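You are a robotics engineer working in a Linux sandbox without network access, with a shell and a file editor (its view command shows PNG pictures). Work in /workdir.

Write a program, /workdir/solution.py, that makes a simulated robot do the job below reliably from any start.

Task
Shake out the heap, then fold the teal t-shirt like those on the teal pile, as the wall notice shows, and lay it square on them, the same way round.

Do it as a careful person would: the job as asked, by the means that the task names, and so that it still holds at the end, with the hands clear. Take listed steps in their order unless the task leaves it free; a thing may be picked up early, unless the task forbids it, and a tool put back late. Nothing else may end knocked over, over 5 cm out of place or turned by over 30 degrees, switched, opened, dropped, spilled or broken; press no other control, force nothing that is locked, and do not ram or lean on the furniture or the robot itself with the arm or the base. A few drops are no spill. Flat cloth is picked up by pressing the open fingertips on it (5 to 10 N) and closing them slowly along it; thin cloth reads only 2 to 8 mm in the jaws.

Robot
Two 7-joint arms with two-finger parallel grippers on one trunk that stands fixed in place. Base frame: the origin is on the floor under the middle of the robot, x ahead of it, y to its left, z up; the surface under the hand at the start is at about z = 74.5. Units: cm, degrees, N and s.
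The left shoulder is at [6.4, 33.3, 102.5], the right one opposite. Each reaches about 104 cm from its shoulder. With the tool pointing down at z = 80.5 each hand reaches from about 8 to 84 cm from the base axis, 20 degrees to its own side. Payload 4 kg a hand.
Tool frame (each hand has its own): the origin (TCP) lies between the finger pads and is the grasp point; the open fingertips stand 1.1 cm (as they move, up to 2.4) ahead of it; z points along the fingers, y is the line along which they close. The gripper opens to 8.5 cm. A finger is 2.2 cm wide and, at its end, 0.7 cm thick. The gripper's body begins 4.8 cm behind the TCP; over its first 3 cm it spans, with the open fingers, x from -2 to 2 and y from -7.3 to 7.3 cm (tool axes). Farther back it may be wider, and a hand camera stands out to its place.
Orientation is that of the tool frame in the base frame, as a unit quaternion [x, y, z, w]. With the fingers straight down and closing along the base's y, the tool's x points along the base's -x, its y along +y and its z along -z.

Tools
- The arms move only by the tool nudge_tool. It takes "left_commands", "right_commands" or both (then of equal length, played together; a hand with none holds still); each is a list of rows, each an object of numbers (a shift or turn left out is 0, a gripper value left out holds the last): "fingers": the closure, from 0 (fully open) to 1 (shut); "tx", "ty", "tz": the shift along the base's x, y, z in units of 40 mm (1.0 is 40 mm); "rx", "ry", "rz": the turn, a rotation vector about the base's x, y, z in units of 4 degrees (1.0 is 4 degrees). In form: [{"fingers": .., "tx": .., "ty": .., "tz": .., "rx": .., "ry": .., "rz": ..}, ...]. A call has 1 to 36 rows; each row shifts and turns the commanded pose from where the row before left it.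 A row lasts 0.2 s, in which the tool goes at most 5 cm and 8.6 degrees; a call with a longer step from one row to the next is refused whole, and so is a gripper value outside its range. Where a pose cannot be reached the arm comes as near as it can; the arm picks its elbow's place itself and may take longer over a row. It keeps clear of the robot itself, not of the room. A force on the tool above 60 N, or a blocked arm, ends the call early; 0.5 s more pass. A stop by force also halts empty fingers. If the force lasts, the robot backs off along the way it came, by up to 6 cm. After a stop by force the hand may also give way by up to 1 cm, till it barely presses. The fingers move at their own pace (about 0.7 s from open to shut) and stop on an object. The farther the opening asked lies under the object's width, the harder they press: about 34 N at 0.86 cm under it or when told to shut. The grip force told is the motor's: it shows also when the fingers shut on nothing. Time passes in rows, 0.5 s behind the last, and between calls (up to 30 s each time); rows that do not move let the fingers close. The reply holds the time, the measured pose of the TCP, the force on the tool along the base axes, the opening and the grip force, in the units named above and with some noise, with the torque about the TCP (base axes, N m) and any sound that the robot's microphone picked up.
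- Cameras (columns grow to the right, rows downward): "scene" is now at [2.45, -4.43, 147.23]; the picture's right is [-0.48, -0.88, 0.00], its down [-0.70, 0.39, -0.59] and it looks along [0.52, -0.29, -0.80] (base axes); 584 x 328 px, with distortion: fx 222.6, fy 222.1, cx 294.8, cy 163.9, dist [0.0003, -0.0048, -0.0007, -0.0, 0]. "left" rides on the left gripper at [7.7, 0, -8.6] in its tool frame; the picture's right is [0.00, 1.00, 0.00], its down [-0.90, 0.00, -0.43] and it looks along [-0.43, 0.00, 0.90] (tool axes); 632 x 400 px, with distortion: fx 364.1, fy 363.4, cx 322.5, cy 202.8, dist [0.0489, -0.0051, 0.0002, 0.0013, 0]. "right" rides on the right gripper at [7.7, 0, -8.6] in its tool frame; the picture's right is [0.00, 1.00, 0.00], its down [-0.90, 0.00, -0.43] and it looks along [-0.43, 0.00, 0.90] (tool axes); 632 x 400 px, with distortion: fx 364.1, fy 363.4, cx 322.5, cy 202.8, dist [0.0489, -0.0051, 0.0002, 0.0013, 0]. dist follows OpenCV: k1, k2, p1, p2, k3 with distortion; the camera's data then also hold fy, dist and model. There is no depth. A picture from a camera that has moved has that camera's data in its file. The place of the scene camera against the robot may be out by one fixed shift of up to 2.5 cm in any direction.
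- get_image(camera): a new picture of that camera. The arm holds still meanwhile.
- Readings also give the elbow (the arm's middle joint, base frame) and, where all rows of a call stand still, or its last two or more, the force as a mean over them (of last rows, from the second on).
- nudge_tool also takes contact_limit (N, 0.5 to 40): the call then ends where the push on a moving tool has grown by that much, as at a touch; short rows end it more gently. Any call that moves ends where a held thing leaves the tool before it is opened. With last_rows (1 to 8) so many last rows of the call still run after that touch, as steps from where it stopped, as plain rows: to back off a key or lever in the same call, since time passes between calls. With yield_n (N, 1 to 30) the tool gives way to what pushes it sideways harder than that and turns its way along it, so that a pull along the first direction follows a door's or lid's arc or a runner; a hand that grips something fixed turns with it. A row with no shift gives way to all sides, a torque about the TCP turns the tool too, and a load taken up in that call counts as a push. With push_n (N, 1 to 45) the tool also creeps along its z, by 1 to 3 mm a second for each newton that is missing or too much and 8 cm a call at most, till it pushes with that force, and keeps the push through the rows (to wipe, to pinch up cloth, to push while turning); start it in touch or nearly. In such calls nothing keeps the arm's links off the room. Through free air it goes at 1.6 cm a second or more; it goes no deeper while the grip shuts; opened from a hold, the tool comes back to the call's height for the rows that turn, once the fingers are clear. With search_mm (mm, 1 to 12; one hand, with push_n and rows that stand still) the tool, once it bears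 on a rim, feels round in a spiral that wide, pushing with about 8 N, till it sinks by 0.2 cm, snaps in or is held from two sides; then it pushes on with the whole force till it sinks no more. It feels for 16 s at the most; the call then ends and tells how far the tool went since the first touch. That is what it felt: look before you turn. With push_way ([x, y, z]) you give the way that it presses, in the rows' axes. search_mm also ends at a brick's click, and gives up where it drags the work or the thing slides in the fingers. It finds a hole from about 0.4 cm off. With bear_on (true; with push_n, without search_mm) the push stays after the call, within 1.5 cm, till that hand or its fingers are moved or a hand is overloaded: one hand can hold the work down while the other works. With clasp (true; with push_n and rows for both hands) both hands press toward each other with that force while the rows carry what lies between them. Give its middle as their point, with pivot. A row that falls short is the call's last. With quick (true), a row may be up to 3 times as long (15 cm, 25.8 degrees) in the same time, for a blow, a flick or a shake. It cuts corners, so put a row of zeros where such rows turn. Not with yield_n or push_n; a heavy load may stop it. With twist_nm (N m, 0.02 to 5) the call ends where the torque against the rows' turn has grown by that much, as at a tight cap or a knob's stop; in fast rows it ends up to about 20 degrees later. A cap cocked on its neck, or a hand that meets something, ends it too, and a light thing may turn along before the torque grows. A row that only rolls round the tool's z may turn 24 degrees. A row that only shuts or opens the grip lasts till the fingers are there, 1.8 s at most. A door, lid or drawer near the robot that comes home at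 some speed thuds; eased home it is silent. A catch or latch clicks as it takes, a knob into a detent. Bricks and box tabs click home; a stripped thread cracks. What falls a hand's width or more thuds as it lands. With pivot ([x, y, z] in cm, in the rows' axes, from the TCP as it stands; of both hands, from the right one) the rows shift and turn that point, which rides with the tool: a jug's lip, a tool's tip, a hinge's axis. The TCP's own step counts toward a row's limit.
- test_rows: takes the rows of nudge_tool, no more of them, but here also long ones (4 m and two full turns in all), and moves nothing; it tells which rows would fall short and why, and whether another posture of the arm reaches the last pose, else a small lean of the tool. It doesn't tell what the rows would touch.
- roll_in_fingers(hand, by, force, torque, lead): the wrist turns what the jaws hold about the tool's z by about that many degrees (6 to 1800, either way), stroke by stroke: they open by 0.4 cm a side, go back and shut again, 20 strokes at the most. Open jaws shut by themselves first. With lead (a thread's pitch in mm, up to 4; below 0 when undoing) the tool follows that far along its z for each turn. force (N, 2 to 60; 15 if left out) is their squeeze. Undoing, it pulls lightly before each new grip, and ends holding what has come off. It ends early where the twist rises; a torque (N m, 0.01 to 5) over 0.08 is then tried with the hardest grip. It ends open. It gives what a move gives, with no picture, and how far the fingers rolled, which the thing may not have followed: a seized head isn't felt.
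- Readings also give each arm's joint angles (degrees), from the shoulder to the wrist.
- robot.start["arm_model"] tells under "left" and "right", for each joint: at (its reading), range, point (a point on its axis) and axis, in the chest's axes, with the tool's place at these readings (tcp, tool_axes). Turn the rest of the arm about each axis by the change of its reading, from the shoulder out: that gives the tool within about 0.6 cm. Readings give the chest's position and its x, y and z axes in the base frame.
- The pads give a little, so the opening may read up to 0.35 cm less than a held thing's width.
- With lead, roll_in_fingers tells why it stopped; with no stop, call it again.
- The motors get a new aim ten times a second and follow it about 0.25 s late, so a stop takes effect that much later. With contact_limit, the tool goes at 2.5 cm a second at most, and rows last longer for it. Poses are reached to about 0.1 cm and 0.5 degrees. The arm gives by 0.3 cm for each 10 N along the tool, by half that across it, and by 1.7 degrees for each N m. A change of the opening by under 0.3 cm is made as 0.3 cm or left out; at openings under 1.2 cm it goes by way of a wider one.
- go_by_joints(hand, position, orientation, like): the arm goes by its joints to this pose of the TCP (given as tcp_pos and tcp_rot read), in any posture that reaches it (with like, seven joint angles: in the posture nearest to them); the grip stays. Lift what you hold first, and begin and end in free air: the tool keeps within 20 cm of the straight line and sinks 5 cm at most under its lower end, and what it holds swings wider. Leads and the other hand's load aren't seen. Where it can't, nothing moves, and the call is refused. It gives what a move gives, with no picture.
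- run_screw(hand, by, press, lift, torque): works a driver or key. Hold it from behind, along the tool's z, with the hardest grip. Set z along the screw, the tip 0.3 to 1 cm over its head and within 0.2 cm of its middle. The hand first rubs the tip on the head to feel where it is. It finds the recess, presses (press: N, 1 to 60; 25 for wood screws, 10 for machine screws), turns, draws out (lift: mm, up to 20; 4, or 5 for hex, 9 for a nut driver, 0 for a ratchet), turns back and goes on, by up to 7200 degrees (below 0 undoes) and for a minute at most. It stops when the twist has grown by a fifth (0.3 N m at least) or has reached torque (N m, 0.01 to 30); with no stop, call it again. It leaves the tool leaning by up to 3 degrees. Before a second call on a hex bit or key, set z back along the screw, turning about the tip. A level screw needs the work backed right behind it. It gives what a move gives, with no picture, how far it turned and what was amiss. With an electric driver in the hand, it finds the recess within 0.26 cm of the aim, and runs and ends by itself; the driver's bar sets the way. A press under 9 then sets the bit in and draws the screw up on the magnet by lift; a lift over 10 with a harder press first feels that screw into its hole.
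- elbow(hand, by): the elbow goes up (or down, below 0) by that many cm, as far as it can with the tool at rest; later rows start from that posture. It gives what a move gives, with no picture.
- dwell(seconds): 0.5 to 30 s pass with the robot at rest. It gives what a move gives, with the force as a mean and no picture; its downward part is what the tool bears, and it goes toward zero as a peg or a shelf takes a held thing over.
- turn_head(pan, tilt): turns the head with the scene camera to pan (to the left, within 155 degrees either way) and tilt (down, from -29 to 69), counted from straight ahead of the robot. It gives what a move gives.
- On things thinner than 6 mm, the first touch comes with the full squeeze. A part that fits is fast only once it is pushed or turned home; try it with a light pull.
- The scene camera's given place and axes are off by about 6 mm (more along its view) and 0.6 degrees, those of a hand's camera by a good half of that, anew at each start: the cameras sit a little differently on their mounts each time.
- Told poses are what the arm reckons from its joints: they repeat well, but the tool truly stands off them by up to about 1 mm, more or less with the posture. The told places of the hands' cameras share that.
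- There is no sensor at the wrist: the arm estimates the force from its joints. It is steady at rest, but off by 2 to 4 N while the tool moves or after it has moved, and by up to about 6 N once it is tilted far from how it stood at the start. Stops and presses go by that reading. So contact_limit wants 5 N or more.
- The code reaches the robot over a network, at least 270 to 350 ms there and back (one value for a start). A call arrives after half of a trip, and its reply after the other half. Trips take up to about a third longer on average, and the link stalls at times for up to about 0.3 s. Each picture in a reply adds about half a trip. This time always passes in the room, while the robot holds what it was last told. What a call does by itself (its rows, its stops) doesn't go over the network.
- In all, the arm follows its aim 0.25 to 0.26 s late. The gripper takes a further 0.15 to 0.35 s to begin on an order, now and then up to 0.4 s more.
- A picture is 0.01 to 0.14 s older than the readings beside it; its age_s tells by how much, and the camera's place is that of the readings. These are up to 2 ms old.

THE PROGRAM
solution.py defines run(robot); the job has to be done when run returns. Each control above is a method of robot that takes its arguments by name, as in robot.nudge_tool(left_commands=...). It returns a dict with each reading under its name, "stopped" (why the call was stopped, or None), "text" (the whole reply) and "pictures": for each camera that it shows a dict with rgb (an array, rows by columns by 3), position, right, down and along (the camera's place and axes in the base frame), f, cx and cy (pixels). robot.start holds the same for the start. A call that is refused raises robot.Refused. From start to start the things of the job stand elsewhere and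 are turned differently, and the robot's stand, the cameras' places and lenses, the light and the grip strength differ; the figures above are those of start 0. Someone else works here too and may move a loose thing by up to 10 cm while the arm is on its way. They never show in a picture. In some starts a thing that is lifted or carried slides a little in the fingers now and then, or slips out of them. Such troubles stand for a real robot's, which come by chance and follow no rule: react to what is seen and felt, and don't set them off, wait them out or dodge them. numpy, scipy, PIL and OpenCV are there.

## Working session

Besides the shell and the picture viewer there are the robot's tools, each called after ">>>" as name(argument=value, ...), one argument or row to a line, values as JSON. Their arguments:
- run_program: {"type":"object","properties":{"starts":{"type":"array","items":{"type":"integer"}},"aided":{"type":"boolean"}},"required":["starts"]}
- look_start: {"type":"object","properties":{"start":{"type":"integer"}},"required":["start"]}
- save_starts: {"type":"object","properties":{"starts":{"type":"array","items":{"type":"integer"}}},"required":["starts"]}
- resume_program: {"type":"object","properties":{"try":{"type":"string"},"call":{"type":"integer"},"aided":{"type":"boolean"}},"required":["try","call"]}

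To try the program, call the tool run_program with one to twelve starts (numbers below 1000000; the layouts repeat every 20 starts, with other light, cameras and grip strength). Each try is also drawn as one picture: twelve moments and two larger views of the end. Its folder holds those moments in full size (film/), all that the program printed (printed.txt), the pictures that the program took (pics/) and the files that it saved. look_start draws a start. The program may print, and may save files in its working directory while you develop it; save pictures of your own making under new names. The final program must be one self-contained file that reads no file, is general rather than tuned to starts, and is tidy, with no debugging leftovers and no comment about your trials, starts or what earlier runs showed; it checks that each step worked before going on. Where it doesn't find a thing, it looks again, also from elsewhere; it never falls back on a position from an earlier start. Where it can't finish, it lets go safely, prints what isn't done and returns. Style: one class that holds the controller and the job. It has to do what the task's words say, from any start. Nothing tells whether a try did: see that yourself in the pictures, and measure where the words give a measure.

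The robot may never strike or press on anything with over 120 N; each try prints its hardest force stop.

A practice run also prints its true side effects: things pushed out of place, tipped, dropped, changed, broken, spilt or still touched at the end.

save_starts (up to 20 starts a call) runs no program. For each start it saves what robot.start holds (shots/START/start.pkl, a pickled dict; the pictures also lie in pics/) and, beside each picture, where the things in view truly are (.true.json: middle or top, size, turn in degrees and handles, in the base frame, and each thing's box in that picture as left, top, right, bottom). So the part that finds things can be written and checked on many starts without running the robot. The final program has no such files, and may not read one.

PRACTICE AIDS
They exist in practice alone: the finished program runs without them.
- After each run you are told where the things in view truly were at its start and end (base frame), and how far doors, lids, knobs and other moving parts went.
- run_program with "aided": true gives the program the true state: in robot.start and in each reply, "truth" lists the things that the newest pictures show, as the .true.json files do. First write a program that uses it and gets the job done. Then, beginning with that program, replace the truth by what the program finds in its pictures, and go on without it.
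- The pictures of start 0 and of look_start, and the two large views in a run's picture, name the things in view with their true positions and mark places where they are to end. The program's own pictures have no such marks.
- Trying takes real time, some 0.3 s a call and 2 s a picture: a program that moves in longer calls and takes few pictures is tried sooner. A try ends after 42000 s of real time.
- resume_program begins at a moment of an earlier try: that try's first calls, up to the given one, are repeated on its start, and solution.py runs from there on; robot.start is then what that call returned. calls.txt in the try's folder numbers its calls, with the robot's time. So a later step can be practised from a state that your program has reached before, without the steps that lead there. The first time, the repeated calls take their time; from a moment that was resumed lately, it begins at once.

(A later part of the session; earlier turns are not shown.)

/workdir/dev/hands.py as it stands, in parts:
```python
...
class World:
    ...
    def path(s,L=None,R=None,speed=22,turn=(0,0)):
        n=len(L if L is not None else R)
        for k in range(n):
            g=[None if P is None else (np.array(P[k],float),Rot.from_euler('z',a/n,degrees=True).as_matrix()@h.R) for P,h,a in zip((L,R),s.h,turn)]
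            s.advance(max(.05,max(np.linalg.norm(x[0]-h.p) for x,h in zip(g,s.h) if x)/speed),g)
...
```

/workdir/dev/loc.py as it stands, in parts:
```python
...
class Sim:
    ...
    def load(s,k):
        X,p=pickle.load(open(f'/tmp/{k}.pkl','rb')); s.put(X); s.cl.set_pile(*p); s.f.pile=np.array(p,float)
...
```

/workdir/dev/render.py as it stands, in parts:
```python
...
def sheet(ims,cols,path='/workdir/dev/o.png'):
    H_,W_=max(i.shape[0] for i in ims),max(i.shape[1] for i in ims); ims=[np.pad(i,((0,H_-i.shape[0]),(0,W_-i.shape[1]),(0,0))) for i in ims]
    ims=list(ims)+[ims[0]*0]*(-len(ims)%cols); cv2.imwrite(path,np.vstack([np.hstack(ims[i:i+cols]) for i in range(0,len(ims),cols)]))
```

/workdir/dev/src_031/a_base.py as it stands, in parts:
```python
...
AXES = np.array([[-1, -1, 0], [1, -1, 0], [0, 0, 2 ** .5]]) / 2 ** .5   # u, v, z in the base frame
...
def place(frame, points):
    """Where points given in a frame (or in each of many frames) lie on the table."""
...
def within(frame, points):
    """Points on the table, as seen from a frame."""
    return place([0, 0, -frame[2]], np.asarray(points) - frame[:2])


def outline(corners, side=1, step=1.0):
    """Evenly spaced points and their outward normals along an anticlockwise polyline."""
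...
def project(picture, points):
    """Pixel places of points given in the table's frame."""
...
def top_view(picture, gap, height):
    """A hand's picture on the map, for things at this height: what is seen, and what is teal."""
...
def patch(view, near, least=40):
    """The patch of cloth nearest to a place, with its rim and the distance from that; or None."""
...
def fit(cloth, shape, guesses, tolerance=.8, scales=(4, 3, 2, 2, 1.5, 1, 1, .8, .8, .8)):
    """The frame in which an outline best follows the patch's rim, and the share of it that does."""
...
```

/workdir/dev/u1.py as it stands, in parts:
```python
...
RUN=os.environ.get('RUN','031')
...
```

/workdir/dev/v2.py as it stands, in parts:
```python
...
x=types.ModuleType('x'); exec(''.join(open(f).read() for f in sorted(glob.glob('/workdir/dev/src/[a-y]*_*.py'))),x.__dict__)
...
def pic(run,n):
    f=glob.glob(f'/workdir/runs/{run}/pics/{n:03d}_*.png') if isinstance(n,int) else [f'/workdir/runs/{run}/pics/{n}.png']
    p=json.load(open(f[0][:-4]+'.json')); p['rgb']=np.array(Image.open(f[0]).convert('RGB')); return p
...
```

View /workdir/dev/o.png

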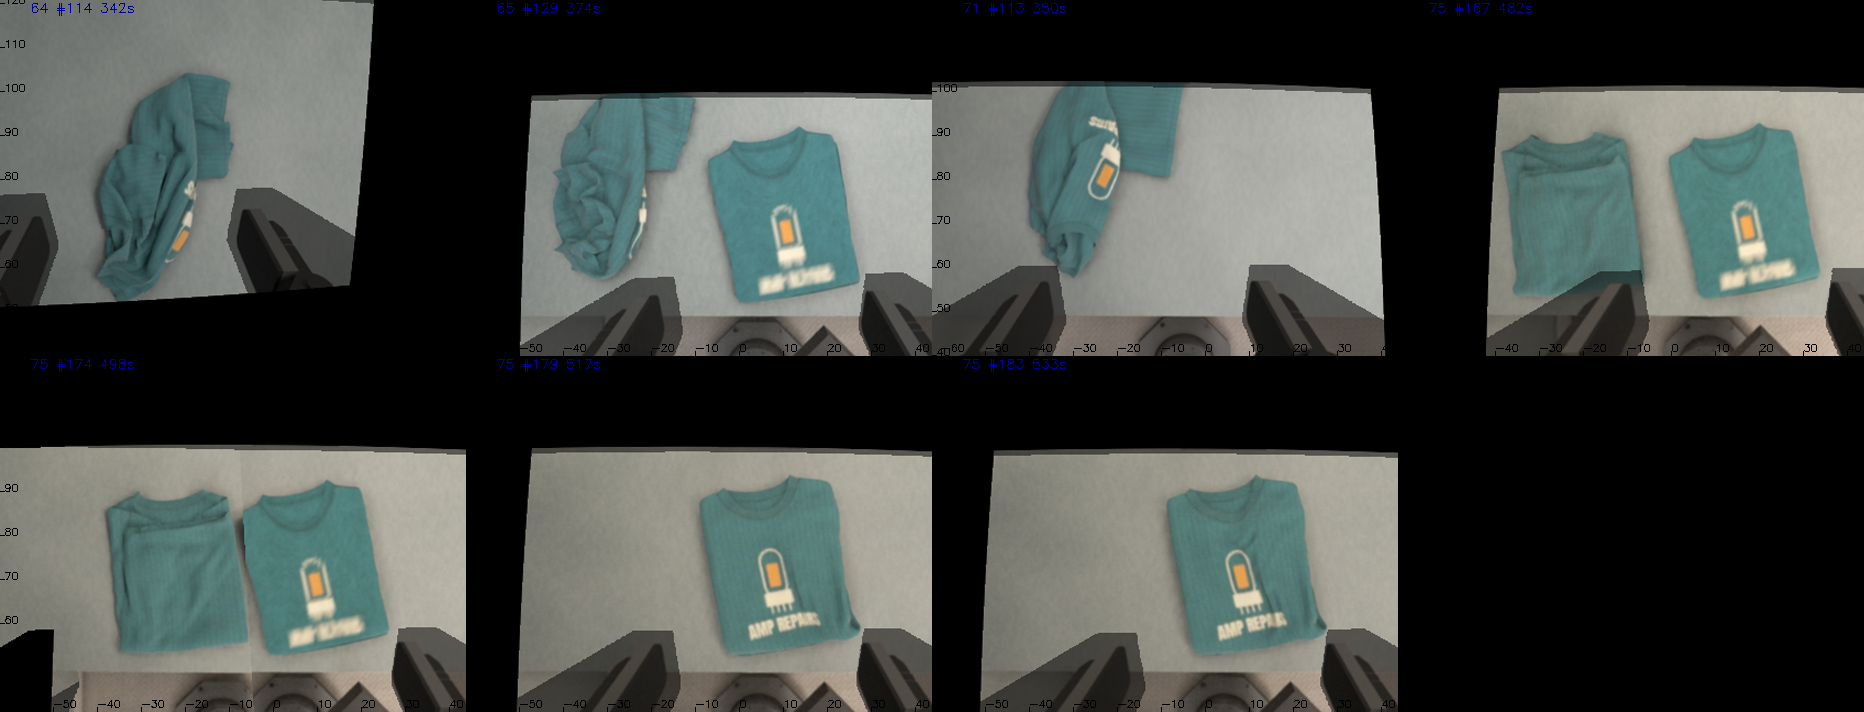

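```bash
cd /workdir/dev; cat v2.py | head -60; cat u4.py; cat u2.py
```

```text
"""viewer for the final-style code: from v2 import *; x = module of src/*"""
import glob,json,types,os,sys
import numpy as np,cv2
from PIL import Image
x=types.ModuleType('x'); exec(''.join(open(f).read() for f in sorted(glob.glob('/workdir/dev/src/[a-y]*_*.py'))),x.__dict__)
np.set_printoptions(precision=1,suppress=True,linewidth=170)
def pic(run,n):
    f=glob.glob(f'/workdir/runs/{run}/pics/{n:03d}_*.png') if isinstance(n,int) else [f'/workdir/runs/{run}/pics/{n}.png']
    p=json.load(open(f[0][:-4]+'.json')); p['rgb']=np.array(Image.open(f[0]).convert('RGB')); return p
def draw(v,box,pts=(),sc=2,label='',grid=True):
    im=np.where(v.seen[...,None],v.rgb,v.rgb*.4); im=(255*(im/255)**.75).clip(0,255).astype(np.uint8)
    c=lambda p:(np.asarray(p)-x.MAP_CORNER)*x.PIXELS
    (a,b),(d,e)=c((box[0],box[2])).astype(int),c((box[1],box[3])).astype(int); im=cv2.resize(im[b:e,a:d],None,fx=sc,fy=sc,interpolation=cv2.INTER_CUBIC)[::-1].copy()
    q=lambda p:(int((p[0]-box[0])*4*sc+sc/2),int(im.shape[0]-(p[1]-box[2])*4*sc-sc/2))
    if grid:
        for u in range(-60,100,10): cv2.line(im,q((u,box[2])),q((u,box[2]+1)),(0,0,0)); cv2.putText(im,str(u),q((u,box[2]+1)),0,.35,(0,0,0))
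        for w in range(40,121,10): cv2.line(im,q((box[0],w)),q((box[0]+1,w)),(0,0,0)); cv2.putText(im,str(w),q((box[0]+1,w)),0,.35,(0,0,0))
    for k,P in enumerate(pts):
        P=np.atleast_2d(P)
        for p in P: cv2.circle(im,q(p),1 if len(P)>8 else 3,[(255,0,0),(255,255,0),(255,0,255),(255,255,255)][k%4],-1)
    cv2.putText(im,label,(30,12),0,.45,(0,0,160)); return im
def sheet(ims,cols,out='/workdir/dev/o.png'):
    h=max(i.shape[0] for i in ims); w=max(i.shape[1] for i in ims); S=np.zeros((h*-(-len(ims)//cols),w*cols,3),np.uint8)
    for k,i in enumerate(ims): S[k//cols*h:k//cols*h+i.shape[0],k%cols*w:k%cols*w+i.shape[1]]=i
    Image.fromarray(S).save(out)
"""u4.py K[:n]...: the last (or nth) survey of each run: picture and heights"""
from u1 import *
ims=[];hs=[]
for a in sys.argv[1:]:
    k=a.split(':')[0]; r=f'{RUN}_start{k}'; fs=sorted(os.path.basename(f)[:-4] for f in glob.glob(f'/workdir/runs/{r}/pics/*.png') if not os.path.basename(f).startswith('000'))
    P=[pic(r,n) for n in fs]; cam=[x.AXES@(np.array(p['position'])-x.ORIGIN) for p in P]
    S=[i for i in range(len(P)-2) if abs(cam[i][2]-cam[i+1][2]-10)<1.5 and abs(cam[i+1][0]-cam[i+2][0]-20)<2]
    for n,i in enumerate(S):
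        cl=x.patch(x.top_view(P[i],8.5,4.2),cam[i][:2],least=300); 
        j=max(j for j in range(i) if cam[j][0]<-10); c0=x.patch(x.top_view(P[j-1],8.5,3.3),cam[j-1][:2]+(0,2),least=300)
        fr,_=x.fit(c0,x.outline(x.HALF*[(-1,.75),(-1,-1),(1,-1),(1,.75)]),[np.r_[cam[i][:2]+(0,2),t] for t in (0,15)])
        pl,H=x.relief(P[i:i+3],fr); rim=x.within(fr,cl.rim)
        print(k,n,'max %.1f p99 %.1f med %.1f ink %.1f'%(H.max(),np.percentile(H,99),np.median(H),x.within(fr,cl.ink).mean(0)[0]),'over',-rim.min(0)-x.HALF,rim.max(0)-x.HALF,np.round(x.humps(pl,H)).tolist())
        if n<len(S)-1 and ':' not in a: continue
        a_,b=np.meshgrid(np.arange(-18,18,1/9),np.arange(22,-22,-1/9)); c,w=x.project(P[i],np.dstack([x.place(fr,np.dstack([a_,b])),0*b+5.2]))
        im=cv2.remap(P[i]['rgb'].astype(np.float32),c,w,cv2.INTER_CUBIC); teal=im[...,1]>im[...,0]*1.3; im=(150*(im/np.median(im[...,1][teal])).clip(0,9)**1.8).clip(0,255).astype(np.uint8)
        cv2.rectangle(im,(33,33),(291,362),(255,0,0)); cv2.putText(im,f'{k}/{n}',(3,14),0,.5,(200,0,0))
        h=np.zeros_like(im); m=cv2.resize(cv2.applyColorMap(np.clip(H[::-1]/6*255,0,255).astype(np.uint8),cv2.COLORMAP_JET)[...,::-1],None,fx=1.8,fy=1.8); y0,x0=(np.array(h.shape[:2])-m.shape[:2])//2; h[y0:y0+m.shape[0],x0:x0+m.shape[1]]=m
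        ims.append(im); hs.append(h)
n=min(6,len(ims)); sheet(ims[:n]+hs[:n]+ims[n:]+[0*ims[0]]*(2*n-len(ims) if len(ims)>n else 0)+hs[n:],n)
from u1 import *
shape=x.outline(x.HALF*[(-1,.75),(-1,-1),(1,-1),(1,.75)])
for k in sys.argv[1:]:
    r=f'031_start{k}'; fs=sorted(f for f in glob.glob(f'/workdir/runs/{r}/pics/*.png') if not os.path.basename(f).startswith('000'))
    C=[l.split() for l in open(f'/workdir/runs/{r}/calls.txt') if l[0].isdigit()]; C=[(int(c[0]),float(c[1])) for c in C if c[3]=='get_image']
    N=[os.path.basename(f)[:-4] for f in fs]; i=[j for j,n in enumerate(N) if 'left' in n and j>4 and C[j][1]-C[j-1][1]>8 and C[j][1]-C[j-3][1]<22 and C[j-1][1]-C[j-3][1]<8]
    if not i: continue
    i=i[0]; v=x.top_view(pic(r,N[i+2]),8.5,1.); fr,size=x.box(x.patch(v,x.PACKAGE[:2])); goal=np.r_[x.place(fr,[(size[0]+x.WIDTH)/2+2.3,-1.7]),fr[2]+5]
    print(k,'package',fr,size,'goal',goal)
    for j in range(i+3,min(i+10,len(N))):
        p=pic(r,N[j]); cam=x.AXES@(np.array(p['position'])-x.ORIGIN); near=cam[:2]+(0,2)
        if cam[0]<-10: print('    flip look',C[j]); break
        cl=x.patch(x.top_view(p,8.5,3.3),near,least=300); f,sh=x.fit(cl,shape,[np.r_[at,t] for at in (cl.points.mean(0),near) for t in range(-30,31,15)])
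        print('   ',C[j],f,round(sh,2),'miss',np.r_[x.within(goal,f[:2]),f[2]-goal[2]],'area',len(cl.points)//16)
```

```bash
cd /workdir/dev; cat > u5.py <<'E'
"""u5.py K...: the stack after the flip and after each slide, in the pile's frame"""
from u1 import *
rows=[]
for k in sys.argv[1:]:
    r=f'{RUN}_start{k}'; fs=sorted(os.path.basename(f)[:-4] for f in glob.glob(f'/workdir/runs/{r}/pics/*.png') if not os.path.basename(f).startswith('000'))
    cam=[x.AXES@(np.array(json.load(open(f'/workdir/runs/{r}/pics/{n}.json'))['position'])-x.ORIGIN) for n in fs]
    for j in range(3,len(fs)-1):
        if 'right' in fs[j] and -30<cam[j][0]<-12 and -2<cam[j-1][0]<16 and -2<cam[j+1][0]<16 and 'right' in fs[j-1] and 'right' in fs[j+1] and abs(cam[j-1][0]-cam[j+1][0])<5:
            c0=x.patch(x.top_view(pic(r,fs[j-1]),8.5,3.3),cam[j-1][:2]+(0,2),least=300)
            fr,sh=x.fit(c0,x.outline(x.HALF*[(-1,.75),(-1,-1),(1,-1),(1,.75)]),[np.r_[cam[j-1][:2]+(0,2),t] for t in (0,15)])
            if sh<.5: continue
            shape=x.outline(x.within(fr,c0.rim)); row=[]
            for i in range(j+1,min(j+4,len(fs))):
                if np.abs(cam[i]-cam[j+1]).max()>1.5: break
                P=pic(r,fs[i]); cl=x.patch(x.top_view(P,8.5,4.2),fr[:2],least=300)
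                both,_=x.fit(cl,shape,fr,scales=(5,)*5); f=fr+1.8*(both-fr); co=x.HALF*[(-1,-1),(1,-1),(1,1),(-1,1)]
                miss=np.abs(x.within(fr,x.place(f,co))-co).max(); d=np.r_[x.within(fr,f[:2]),f[2]-fr[2]]; print(k,fs[i],d,round(miss,1))
                a_,b=np.meshgrid(np.arange(-19,19,1/7),np.arange(23,-23,-1/7)); c,w=x.project(P,np.dstack([x.place(fr,np.dstack([a_,b])),0*b+4.8]))
                im=cv2.remap(P['rgb'].astype(np.float32),c,w,cv2.INTER_CUBIC); teal=im[...,1]>im[...,0]*1.3; im=(150*(im/np.median(im[...,1][teal])).clip(0,9)**1.8).clip(0,255).astype(np.uint8)
                cv2.rectangle(im,(33,33),(233,289),(255,0,0)); cv2.putText(im,f'{k} {fs[i][:3]} {d} {miss:.1f}',(3,14),0,.42,(200,0,0)); row.append(im)
            rows+=row
sheet(rows,7)
E
python3 u5.py 64 66 68 69 70 71 74 75
```

```text
64 105_right [ 0.   2.3 -5.8] 3.8
64 111_right [ 0.2  1.  -2.8] 1.7
66 106_right [ 0.8  1.8 -3. ] 2.6
66 113_right [-0.1  0.8  0.9] 1.1
66 121_right [-0.1  0.9  1.4] 1.3
68 109_right [ 0.1  0.4 -1.9] 0.9
68 118_right [ 0.3  0.5 -1.3] 0.8
68 119_right [ 0.3  0.5 -1.3] 0.8
69 107_right [13.2 -1.7  8.1] 15.9
69 113_right [ 1.  -1.   3.6] 2.2
69 118_right [ 0.1 -0.1 -0.1] 0.2
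69 307_right [-1.3  1.5 -5.2] 3.0
69 312_right [-0.5  0.8 -1.8] 1.3
69 319_right [-0.6  1.1 -1.5] 1.5
70 104_right [-0.3  2.1 -7.1] 4.0
70 110_right [ 0.2  1.  -3. ] 1.8
70 161_right [ 0.1  0.9 -2.8] 1.7
71 105_right [ 0.5  1.5 -4.8] 2.7
71 111_right [ 0.3  1.  -2.7] 1.7
71 343_right [-1.   2.1 -4.8] 3.4
71 348_right [ 0.2  0.2 -0.4] 0.3
71 355_right [ 0.1  0.3 -0.1] 0.3
74 105_right [-1.1  0.9  1.2] 1.5
74 114_right [-1.   1.   1.9] 1.6
74 115_right [-1.   1.   1.9] 1.6
75 104_right [11.5 -2.9  2.5] 12.3
75 110_right [ 0.7 -0.7  3.4] 1.8
75 116_right [ 0.2 -0.1  0.1] 0.2
75 219_right [-0.5  1.  -4.7] 2.3
75 224_right [-0.2  0.9 -4. ] 1.9
```

View /workdir/dev/o.png

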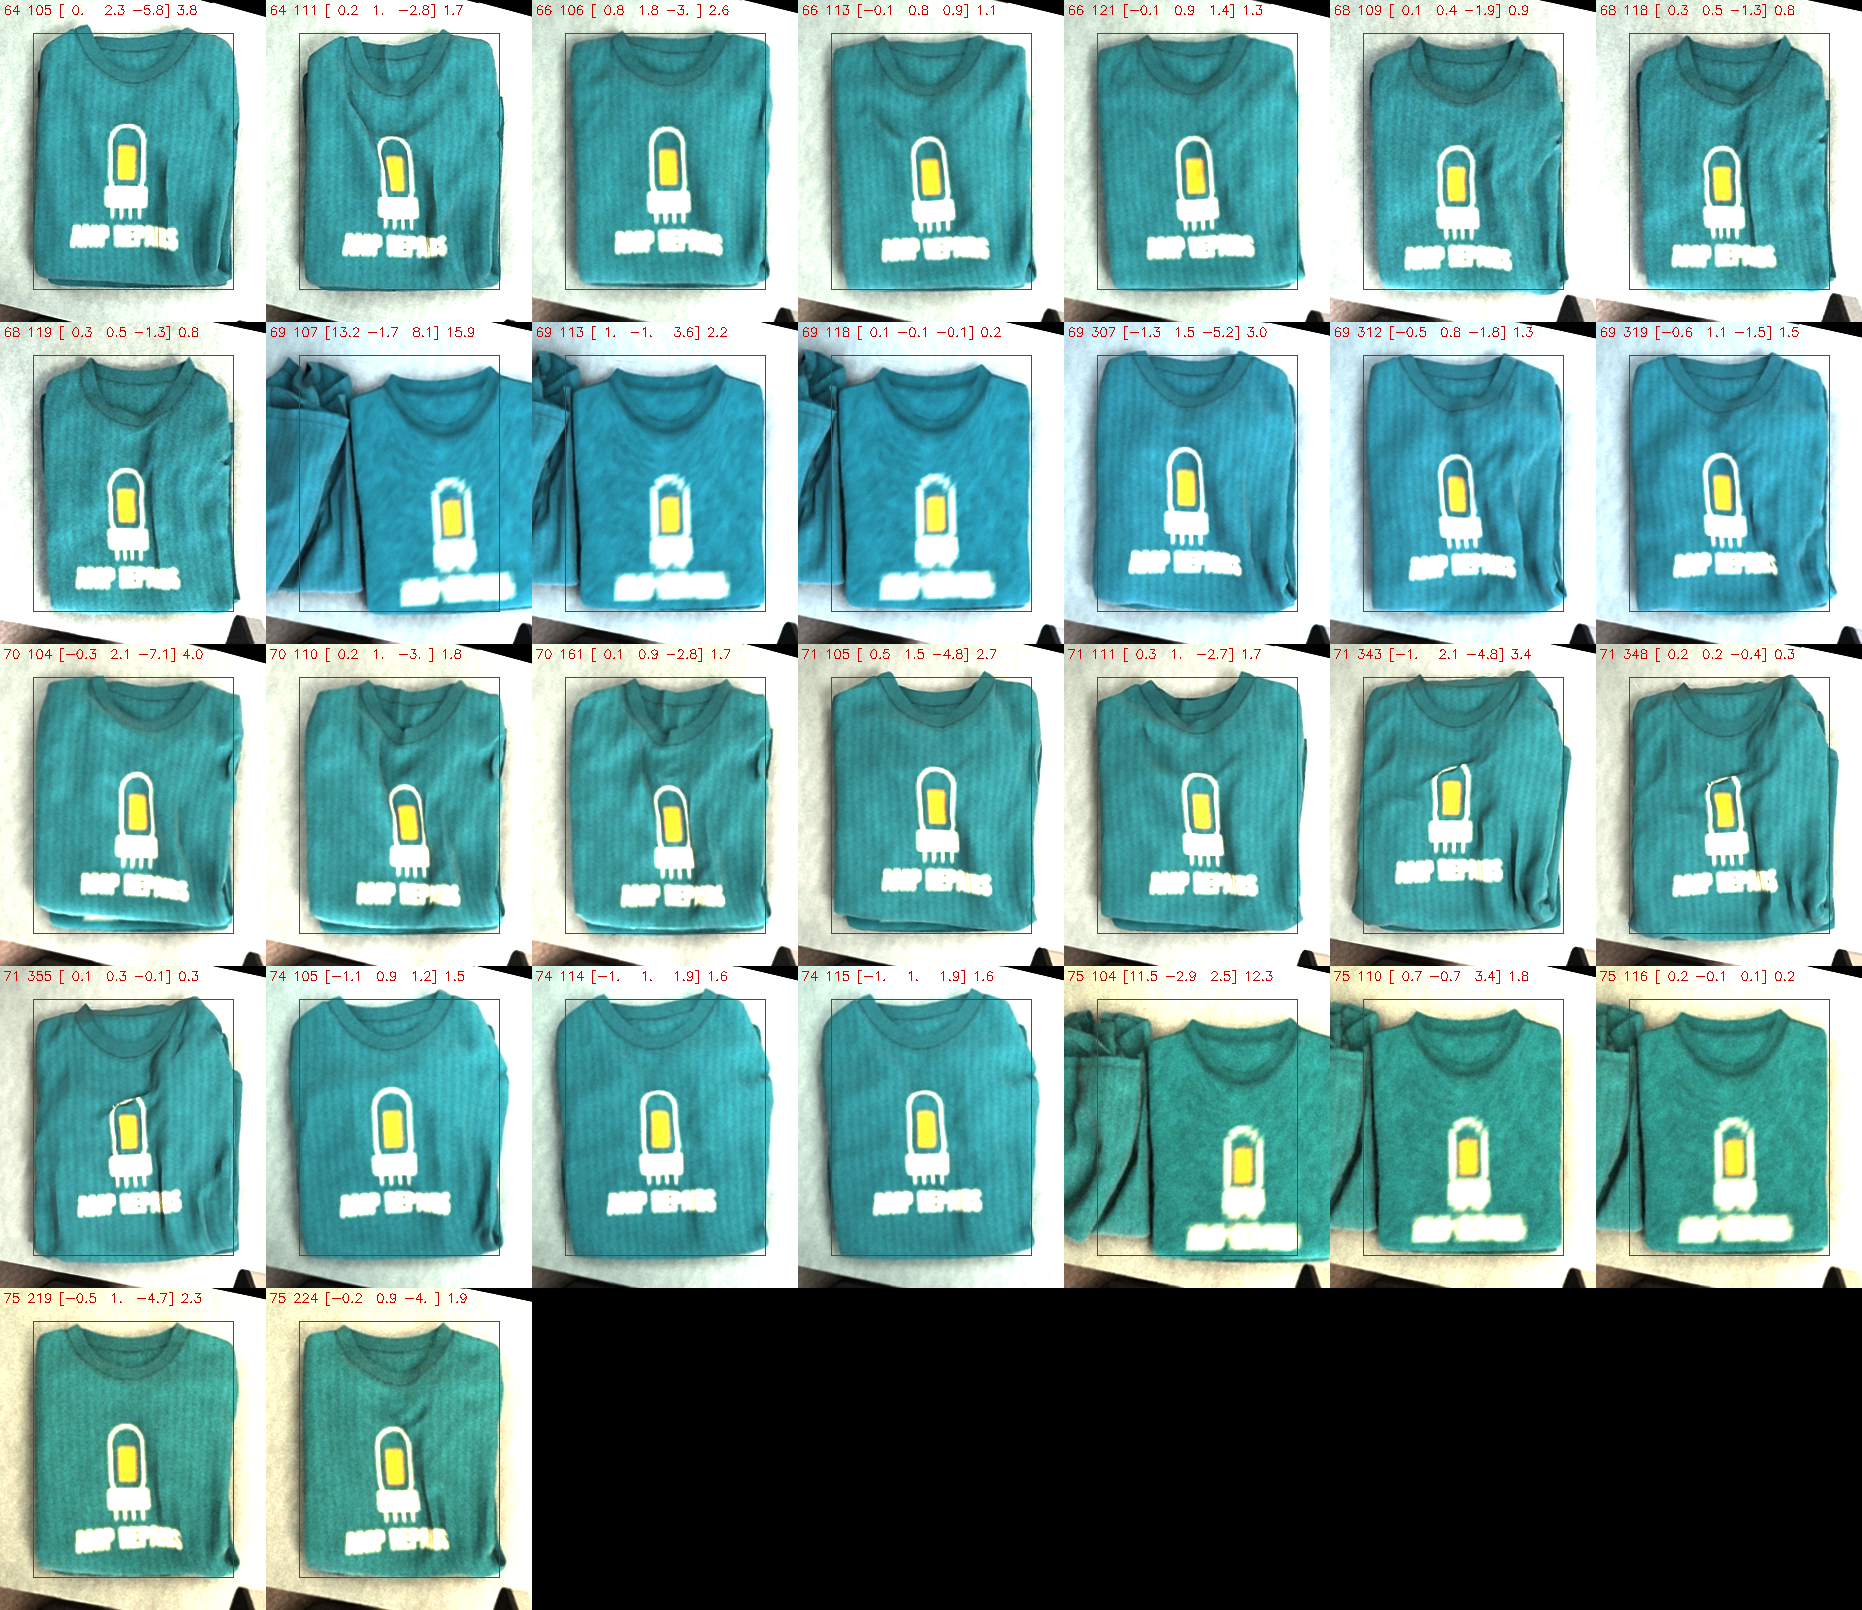

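```bash
cd /workdir/runs; for k in 52 53 54 55 56 57 58 59 60 61 62 63; do echo "== $k"; awk '/== turn_over/{f=1} f&&/== squaring/{g=1} g&&/fit square_up/{print; exit}' 030_start$k/log.txt; awk '/== turn_over/{print a; print b; print c; exit} /fit find_pile/{a=$0} /pile \[/{b=$0; sub(/.*pile/,"pile",b)} /box find_package/{c=$0}' 030_start$k/log.txt;  awk '/== landed/{f=1} f&&/pile \[/{b=$0; sub(/.*pile/,"after",b); print b; exit}' 030_start$k/log.txt; done; cat /workdir/dev/z9.py
```

```text
== 52
   fit square_up [ 9.1 74.1  9.3] 0.54
   fit find_pile [ 9.2 73.3 10.7] 0.82
pile [ 9.2 73.3 10.7] 0.82
   box find_package [-22.1  71.6   6. ] [27.86, 36.76]
after [ 8.9 72.8 12. ] [ 8.4 73.8  7. ]
== 53
   fit square_up [ 5.9 73.6 10.2] 0.31
   fit find_pile [ 6.8 73.1 12.4] 0.62
pile [ 6.8 73.1 12.4] 0.62
   box find_package [-22.1  71.9   6.5] [26.33, 35.97]
after [ 8.1 72.9 14. ] [ 8.3 73.  12. ]
== 54
   fit square_up [ 9.7 73.3 11.9] 0.55
   fit find_pile [ 8.6 73.1 12.6] 0.82
pile [ 8.6 73.1 12.6] 0.82
   box find_package [-22.   71.7   6.5] [27.32, 37.59]
after [ 8.7 73.  14. ] [ 8.8 73.  12. ]
== 55
   fit square_up [ 8.8 74.4 10.8] 0.55
   fit find_pile [ 7.9 73.4 12. ] 0.78
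pile [ 7.9 73.4 12. ] 0.78
   box find_package [-22.5  71.5   7. ] [26.93, 37.71]
after [ 7.6 73.8 14. ] [ 7.8 73.7 12. ]
== 56
   fit find_pile [ 7.9 74.8 12.9] 0.63
pile [ 7.9 74.8 12.9] 0.63
   box find_package [-22.2  72.1   9. ] [27.24, 38.7]
== 57
   fit square_up [ 7.  74.5 14.1] 0.63
   fit find_pile [ 8.2 74.4 14.3] 0.83
pile [ 8.2 74.4 14.3] 0.83
   box find_package [-22.4  71.9   8.5] [28.21, 36.71]
after [ 8.6 74.2 15. ] [ 8.8 74.3 14. ]
== 58
   fit square_up [ 8.7 73.3 16. ] 0.42
   fit find_pile [ 7.8 72.9 15.3] 0.75
pile [ 7.8 72.9 15.3] 0.75
   box find_package [-22.   71.9   6.5] [27.23, 35.71]
after [ 7.4 72.1 16. ] [ 8.4 73.5 12. ]
== 59
   fit square_up [ 6.9 74.  10.2] 0.27
   fit find_pile [ 7.5 73.3 12.7] 0.63
pile [ 7.5 73.3 12.7] 0.63
   box find_package [-22.   72.    6.5] [27.18, 36.44]
after [ 8.6 72.6 14. ] [ 8.6 72.7 12. ]
== 60
   fit square_up [ 6.8 72.2  8.4] 0.5
   fit find_pile [ 7.9 71.3  8.8] 0.81
pile [ 7.9 71.3  8.8] 0.81
   box find_package [-22.4  71.6   3. ] [27.81, 37.61]
after [ 8.5 71.1 10. ] [ 8.1 71.4  8. ]
== 61
== 62
   fit square_up [ 8.9 74.1  8. ] 0.64
   fit find_pile [ 8.3 73.5 11.3] 0.81
pile [ 8.3 73.5 11.3] 0.81
   box find_package [-22.   71.8   6.5] [27.92, 36.6]
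after [ 8.8 73.3 13. ] [ 8.8 73.2 12. ]
== 63
   fit square_up [ 8.1 73.6  9.6] 0.35
   fit find_pile [ 7.7 73.  13. ] 0.64
pile [ 7.7 73.  13. ] 0.64
   box find_package [-22.1  71.7   6.5] [27.42, 35.75]
after [ 8.5 72.8 14. ] [ 8.6 72.8 12. ]
"""z9.py STEP runs: overlay estimator on stereo heights"""
from hm import *
from t1 import looks
HALF=np.array([28.6,37.2])/2
def overlay(rim,size):
    def beyond(points,half): return np.linalg.norm(np.maximum(np.abs(points)-half+3,0),axis=-1)-3
    F=np.stack(np.meshgrid(*[np.arange(-5,5.1,.4)]*2,np.arange(-10,10.1,1)),-1).reshape(-1,3)
    rim=rim[np.min(HALF-np.abs(rim),axis=1)<9][::2]; rim=rim[np.max(HALF-np.abs(rim),axis=1)>2.5]
    local=x.place(F,rim)
    miss=np.minimum(beyond(rim,HALF),beyond(local,size/2))
    c=(miss**2).sum(1)+((F*(1,1,.3))**2).sum(1)*3
    return -F[np.argmin(c)]
ST=sys.argv[1]; ims=[]; hs=[]
for k in sys.argv[2:]:
    r=k if '_' in k else f'030_start{k}'; L=open(f'/workdir/runs/{r}/log.txt').read()
    g=[g for g in groups(r) if g.step==ST][0]; i=L.index('== '+ST+'\n'); j=L.find('== ',i+3); seg=L[:j if j>0 else None]
    fr=np.array([m for m in re.findall(r' pic .* pile \[([^\]]*)\]',seg)][-1].split(),float); top=float(re.findall(r' top ([\d.]+)',seg)[-1])-3.9
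    size=np.array(eval(re.findall(r'box find_package \[[^\]]*\] (\[[^\]]*\])',seg)[-1])); est=np.array(re.findall(r'fit find_pile \[([^\]]*)\]',seg)[-1].split(),float)
    P=[pic(r,n) for n in g.pics if 'right' in n][-3:]
    cl=x.patch(x.top_view(P[0],8.5,4.4),fr[:2],least=300); rim=x.within(est,cl.rim); f=overlay(rim,size)
    print(k,'size',size,'est-true',est-fr,'overlay',f,'extent',rim.min(0)+HALF,rim.max(0)-HALF)
    H,rgb,q=heights(P,est,half=(18,22),px=6); a,b=np.meshgrid(np.arange(-18,18,1/9),np.arange(22,-22,-1/9)); Hs=cv2.resize(nd.gaussian_filter(H,3),a.shape[::-1])
    c,w=(t.astype(np.float32) for t in x.project(P[0],np.dstack([x.place(est,np.dstack([a,b])),Hs]))); im=cv2.remap(P[0]['rgb'].astype(np.float32),c,w,cv2.INTER_CUBIC)
    teal=im[...,1]>im[...,0]*1.3; im=(150*(im/np.median(im[...,1][teal])).clip(0,9)**1.8).clip(0,255).astype(np.uint8)
    h=cv2.resize(cv2.applyColorMap(np.clip((H-3.9)/6*255,0,255).astype(np.uint8),cv2.COLORMAP_JET)[...,::-1],a.shape[::-1])
    px=lambda p:((p*[1,-1]+[18,22])*9).astype(np.int32); C=np.array([(-1,-1),(1,-1),(1,1),(-1,1)])
    for m in (im,h):
        cv2.polylines(m,[px(C*HALF)],True,(255,0,0) if m is im else (255,255,255)); cv2.polylines(m,[px(x.place(f,C*size/2))],True,(255,0,255)); cv2.polylines(m,[px(rim)],True,(0,0,0))
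    cv2.putText(im,f'{k} top {top:.1f}',(3,14),0,.5,(200,0,0)); ims.append(im); hs.append(h)
n=min(len(ims),6); sheet(ims[:n]+hs[:n]+(ims[n:]+hs[n:] if 0 else []),n)
```

```bash
cd /workdir/dev; cat > u6.py <<'E'
"""u6.py K...: the stack at the last survey and at the end, in its own frame"""
from u1 import *
top=[];end=[]
def crop(P,fr,label):
    a_,b=np.meshgrid(np.arange(-20,20,1/9),np.arange(24,-24,-1/9)); c,w=x.project(P,np.dstack([x.place(fr,np.dstack([a_,b])),0*b+4.8]))
    im=cv2.remap(P['rgb'].astype(np.float32),c,w,cv2.INTER_CUBIC); teal=im[...,1]>im[...,0]*1.3; im=(150*(im/np.median(im[...,1][teal])).clip(0,9)**1.8).clip(0,255).astype(np.uint8)
    cv2.rectangle(im,(51,52),(309,380),(255,0,0)); cv2.putText(im,label,(3,14),0,.5,(200,0,0)); return im
U=x.outline(x.HALF*[(-1,.75),(-1,-1),(1,-1),(1,.75)])
for k in sys.argv[1:]:
    r=f'{RUN}_start{k}'; fs=sorted(os.path.basename(f)[:-4] for f in glob.glob(f'/workdir/runs/{r}/pics/*.png') if not os.path.basename(f).startswith('000'))
    cam=[x.AXES@(np.array(json.load(open(f'/workdir/runs/{r}/pics/{n}.json'))['position'])-x.ORIGIN) for n in fs]
    S=[i for i in range(len(fs)-2) if abs(cam[i][2]-cam[i+1][2]-10)<1.5 and abs(cam[i+1][0]-cam[i+2][0]-20)<2]
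    for i,L in ((S[-1] if S else -1,top),(-1,end)):
        P=pic(r,fs[i]); cl=x.patch(x.top_view(P,8.5,4.2),cam[i][:2],least=300); fr,sh=x.fit(cl,U,[np.r_[cl.points.mean(0),t] for t in (-20,0,15)],tolerance=1.5)
        L.append(crop(P,fr,f'{k} {fs[i][:3]} {fr}'))
n=min(6,len(top)); sheet(top[:n]+end[:n]+(top[n:]+[0*top[0]]*(2*n-len(top))+end[n:] if len(top)>n else []),n)
E
python3 u6.py 66 68 74 69 71
```

```text
(no output)
```

View /workdir/dev/o.png

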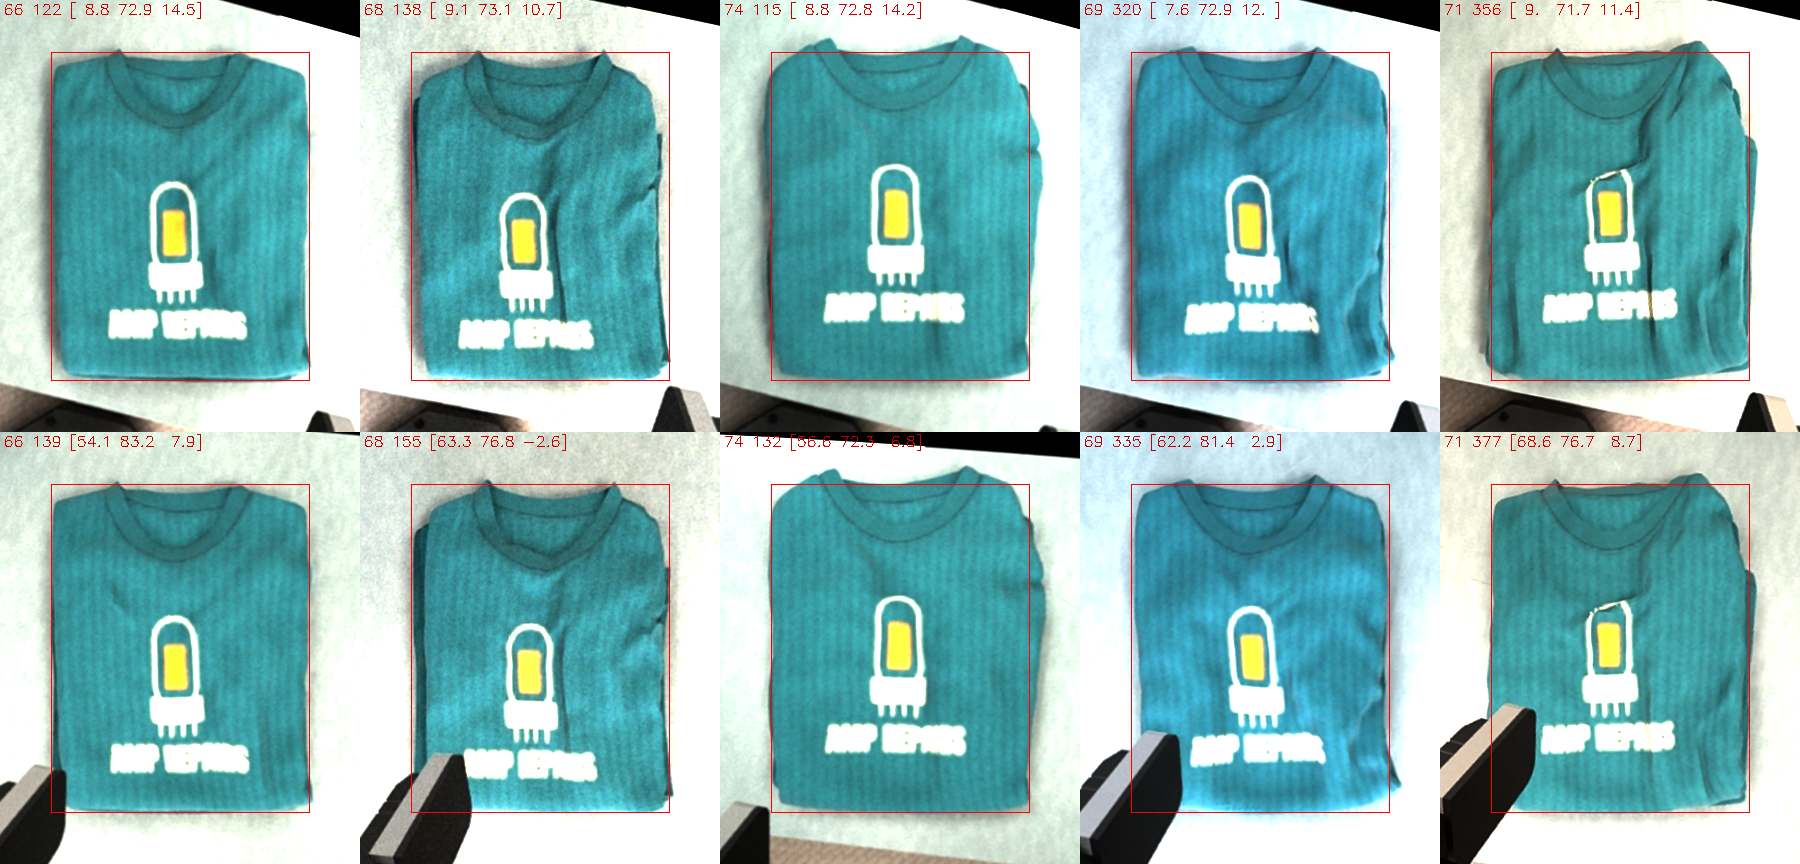

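```bash
cd /workdir/dev; python3 u2.py 64 65 66 68 69 70 71 72 74 75 2>&1 | cut -c1-150
```

```text
64 package [-22.   72.2   8. ] [28.3 38.1] goal [ 8.7 74.8 13. ]
    (60, 180.4) [ 63.   75.2 -14. ] 0.85 miss [ 53.  -11.9 -27. ] area 946
    (66, 200.7) [16.5 75.2 14.7] 0.79 miss [ 7.7 -1.4  1.7] area 929
    (71, 213.9) [ 8.5 74.3 14.3] 0.79 miss [-0.3 -0.5  1.3] area 931
    flip look (73, 217.7)
65 package [-21.8  71.6   5.5] [28.6 36.4] goal [ 9.1 72.8 10.5]
    (60, 185.7) [60.9 83.8  5.7] 0.9 miss [52.9  1.4 -4.8] area 953
    (66, 204.3) [15.6 73.8 10.5] 0.84 miss [ 6.5 -0.2  0. ] area 945
    (71, 218.1) [ 8.1 72.6 10.9] 0.72 miss [-1.1 -0.1  0.4] area 1897
    (77, 233.2) [ 8.9 72.6  9. ] 0.63 miss [-0.3 -0.2 -1.5] area 1863
    flip look (79, 236.1)
66 package [-22.   72.    5.5] [28.3 35.9] goal [ 8.8 73.3 10.5]
    (61, 180.4) [54.2 83.9  8.1] 0.85 miss [46.6  2.1 -2.4] area 943
    (67, 198.5) [16.3 74.3 11.6] 0.76 miss [ 7.6 -0.4  1.1] area 920
    (72, 212.3) [ 8.5 73.  12.5] 0.68 miss [-0.3 -0.2  2. ] area 1854
    flip look (74, 215.9)
68 package [-21.7  72.    6. ] [27.3 35.9] goal [ 8.6 73.5 11. ]
    (62, 188.2) [64.  77.9 -1.5] 0.76 miss [ 55.2  -6.3 -12.5] area 905
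    (68, 209.6) [16.  74.2 10.5] 0.71 miss [ 7.4 -0.7 -0.5] area 899
    (73, 224.7) [ 8.3 73.4 10.5] 0.72 miss [-0.3 -0.1 -0.5] area 902
    flip look (75, 227.9)
69 package [-21.9  71.8   5.5] [28.1 36.1] goal [ 8.7 73.  10.5]
    (61, 182.9) [61.  82.9  9.9] 0.89 miss [53.2  0.2 -0.6] area 958
    (67, 201.9) [16.  73.6 11.1] 0.8 miss [ 7.3 -0.8  0.6] area 932
    (72, 215.2) [-20.5  73.3   2.1] 0.65 miss [-28.7   5.6  -8.4] area 1870
    flip look (74, 219.0)
70 package [-22.2  71.7   7. ] [27.8 35.9] goal [ 8.3 73.7 12. ]
    (60, 182.1) [65.5 77.9 12.8] 0.86 miss [56.8 -7.8  0.8] area 895
    (66, 202.1) [16.2 73.5 12.6] 0.74 miss [ 7.7 -1.9  0.6] area 912
    (71, 216.6) [ 8.  73.2 13.6] 0.63 miss [-0.4 -0.5  1.6] area 1795
    flip look (73, 220.2)
71 package [-22.1  72.    7. ] [28.6 36.3] goal [ 8.8 74.1 12. ]
    (59, 181.1) [67.3 77.6 13.1] 0.89 miss [58.  -8.7  1.1] area 944
    (65, 202.1) [16.8 73.9 12.1] 0.76 miss [ 7.8 -1.9  0.1] area 923
    (70, 216.1) [ 8.9 74.  11.8] 0.77 miss [ 0.1 -0.1 -0.2] area 926
    flip look (72, 219.8)
72 package [-21.9  72.    9. ] [27.4 36.8] goal [ 8.3 75.  14. ]
    (207, 638.2) [ 52.1  81.2 -22.5] 0.81 miss [ 44.   -4.7 -36.5] area 921
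    (213, 658.3) [15.5 79.8  3.8] 0.81 miss [  8.2   2.9 -10.2] area 928
    (218, 672.9) [26.3 80.5  2.4] 0.8 miss [ 18.8   1.  -11.6] area 924
    (223, 687.4) [15.5 75.9 17.4] 0.82 miss [ 7.2 -0.9  3.4] area 924
    (228, 701.6) [ 7.4 74.3 15.1] 0.63 miss [-1.  -0.5  1.1] area 1809
    (234, 717.0) [ 8.2 74.3 13.8] 0.63 miss [-0.2 -0.7 -0.2] area 1787
    flip look (237, 722.6)
74 package [-22.   71.5   7. ] [28.7 38.3] goal [ 8.9 73.6 12. ]
    (60, 184.3) [57.9 73.   4.4] 0.89 miss [ 47.8 -10.7  -7.6] area 948
    (66, 205.0) [16.7 73.6 12. ] 0.8 miss [ 7.6 -1.6  0. ] area 939
    (71, 218.3) [ 9.  73.3 12.1] 0.82 miss [-0.1 -0.3  0.1] area 945
    flip look (73, 221.4)
75 package [-22.   71.9   6. ] [28.9 35.9] goal [ 9.1 73.4 11. ]
    (60, 177.6) [62.4 72.   4. ] 0.82 miss [ 52.1 -11.5  -7. ] area 930
    (66, 198.1) [16.5 73.3 10.4] 0.75 miss [ 7.3 -1.5 -0.6] area 921
    (71, 211.7) [-20.4  73.5   3.5] 0.76 miss [-29.    5.7  -7.5] area 1862
    flip look (73, 214.6)
```

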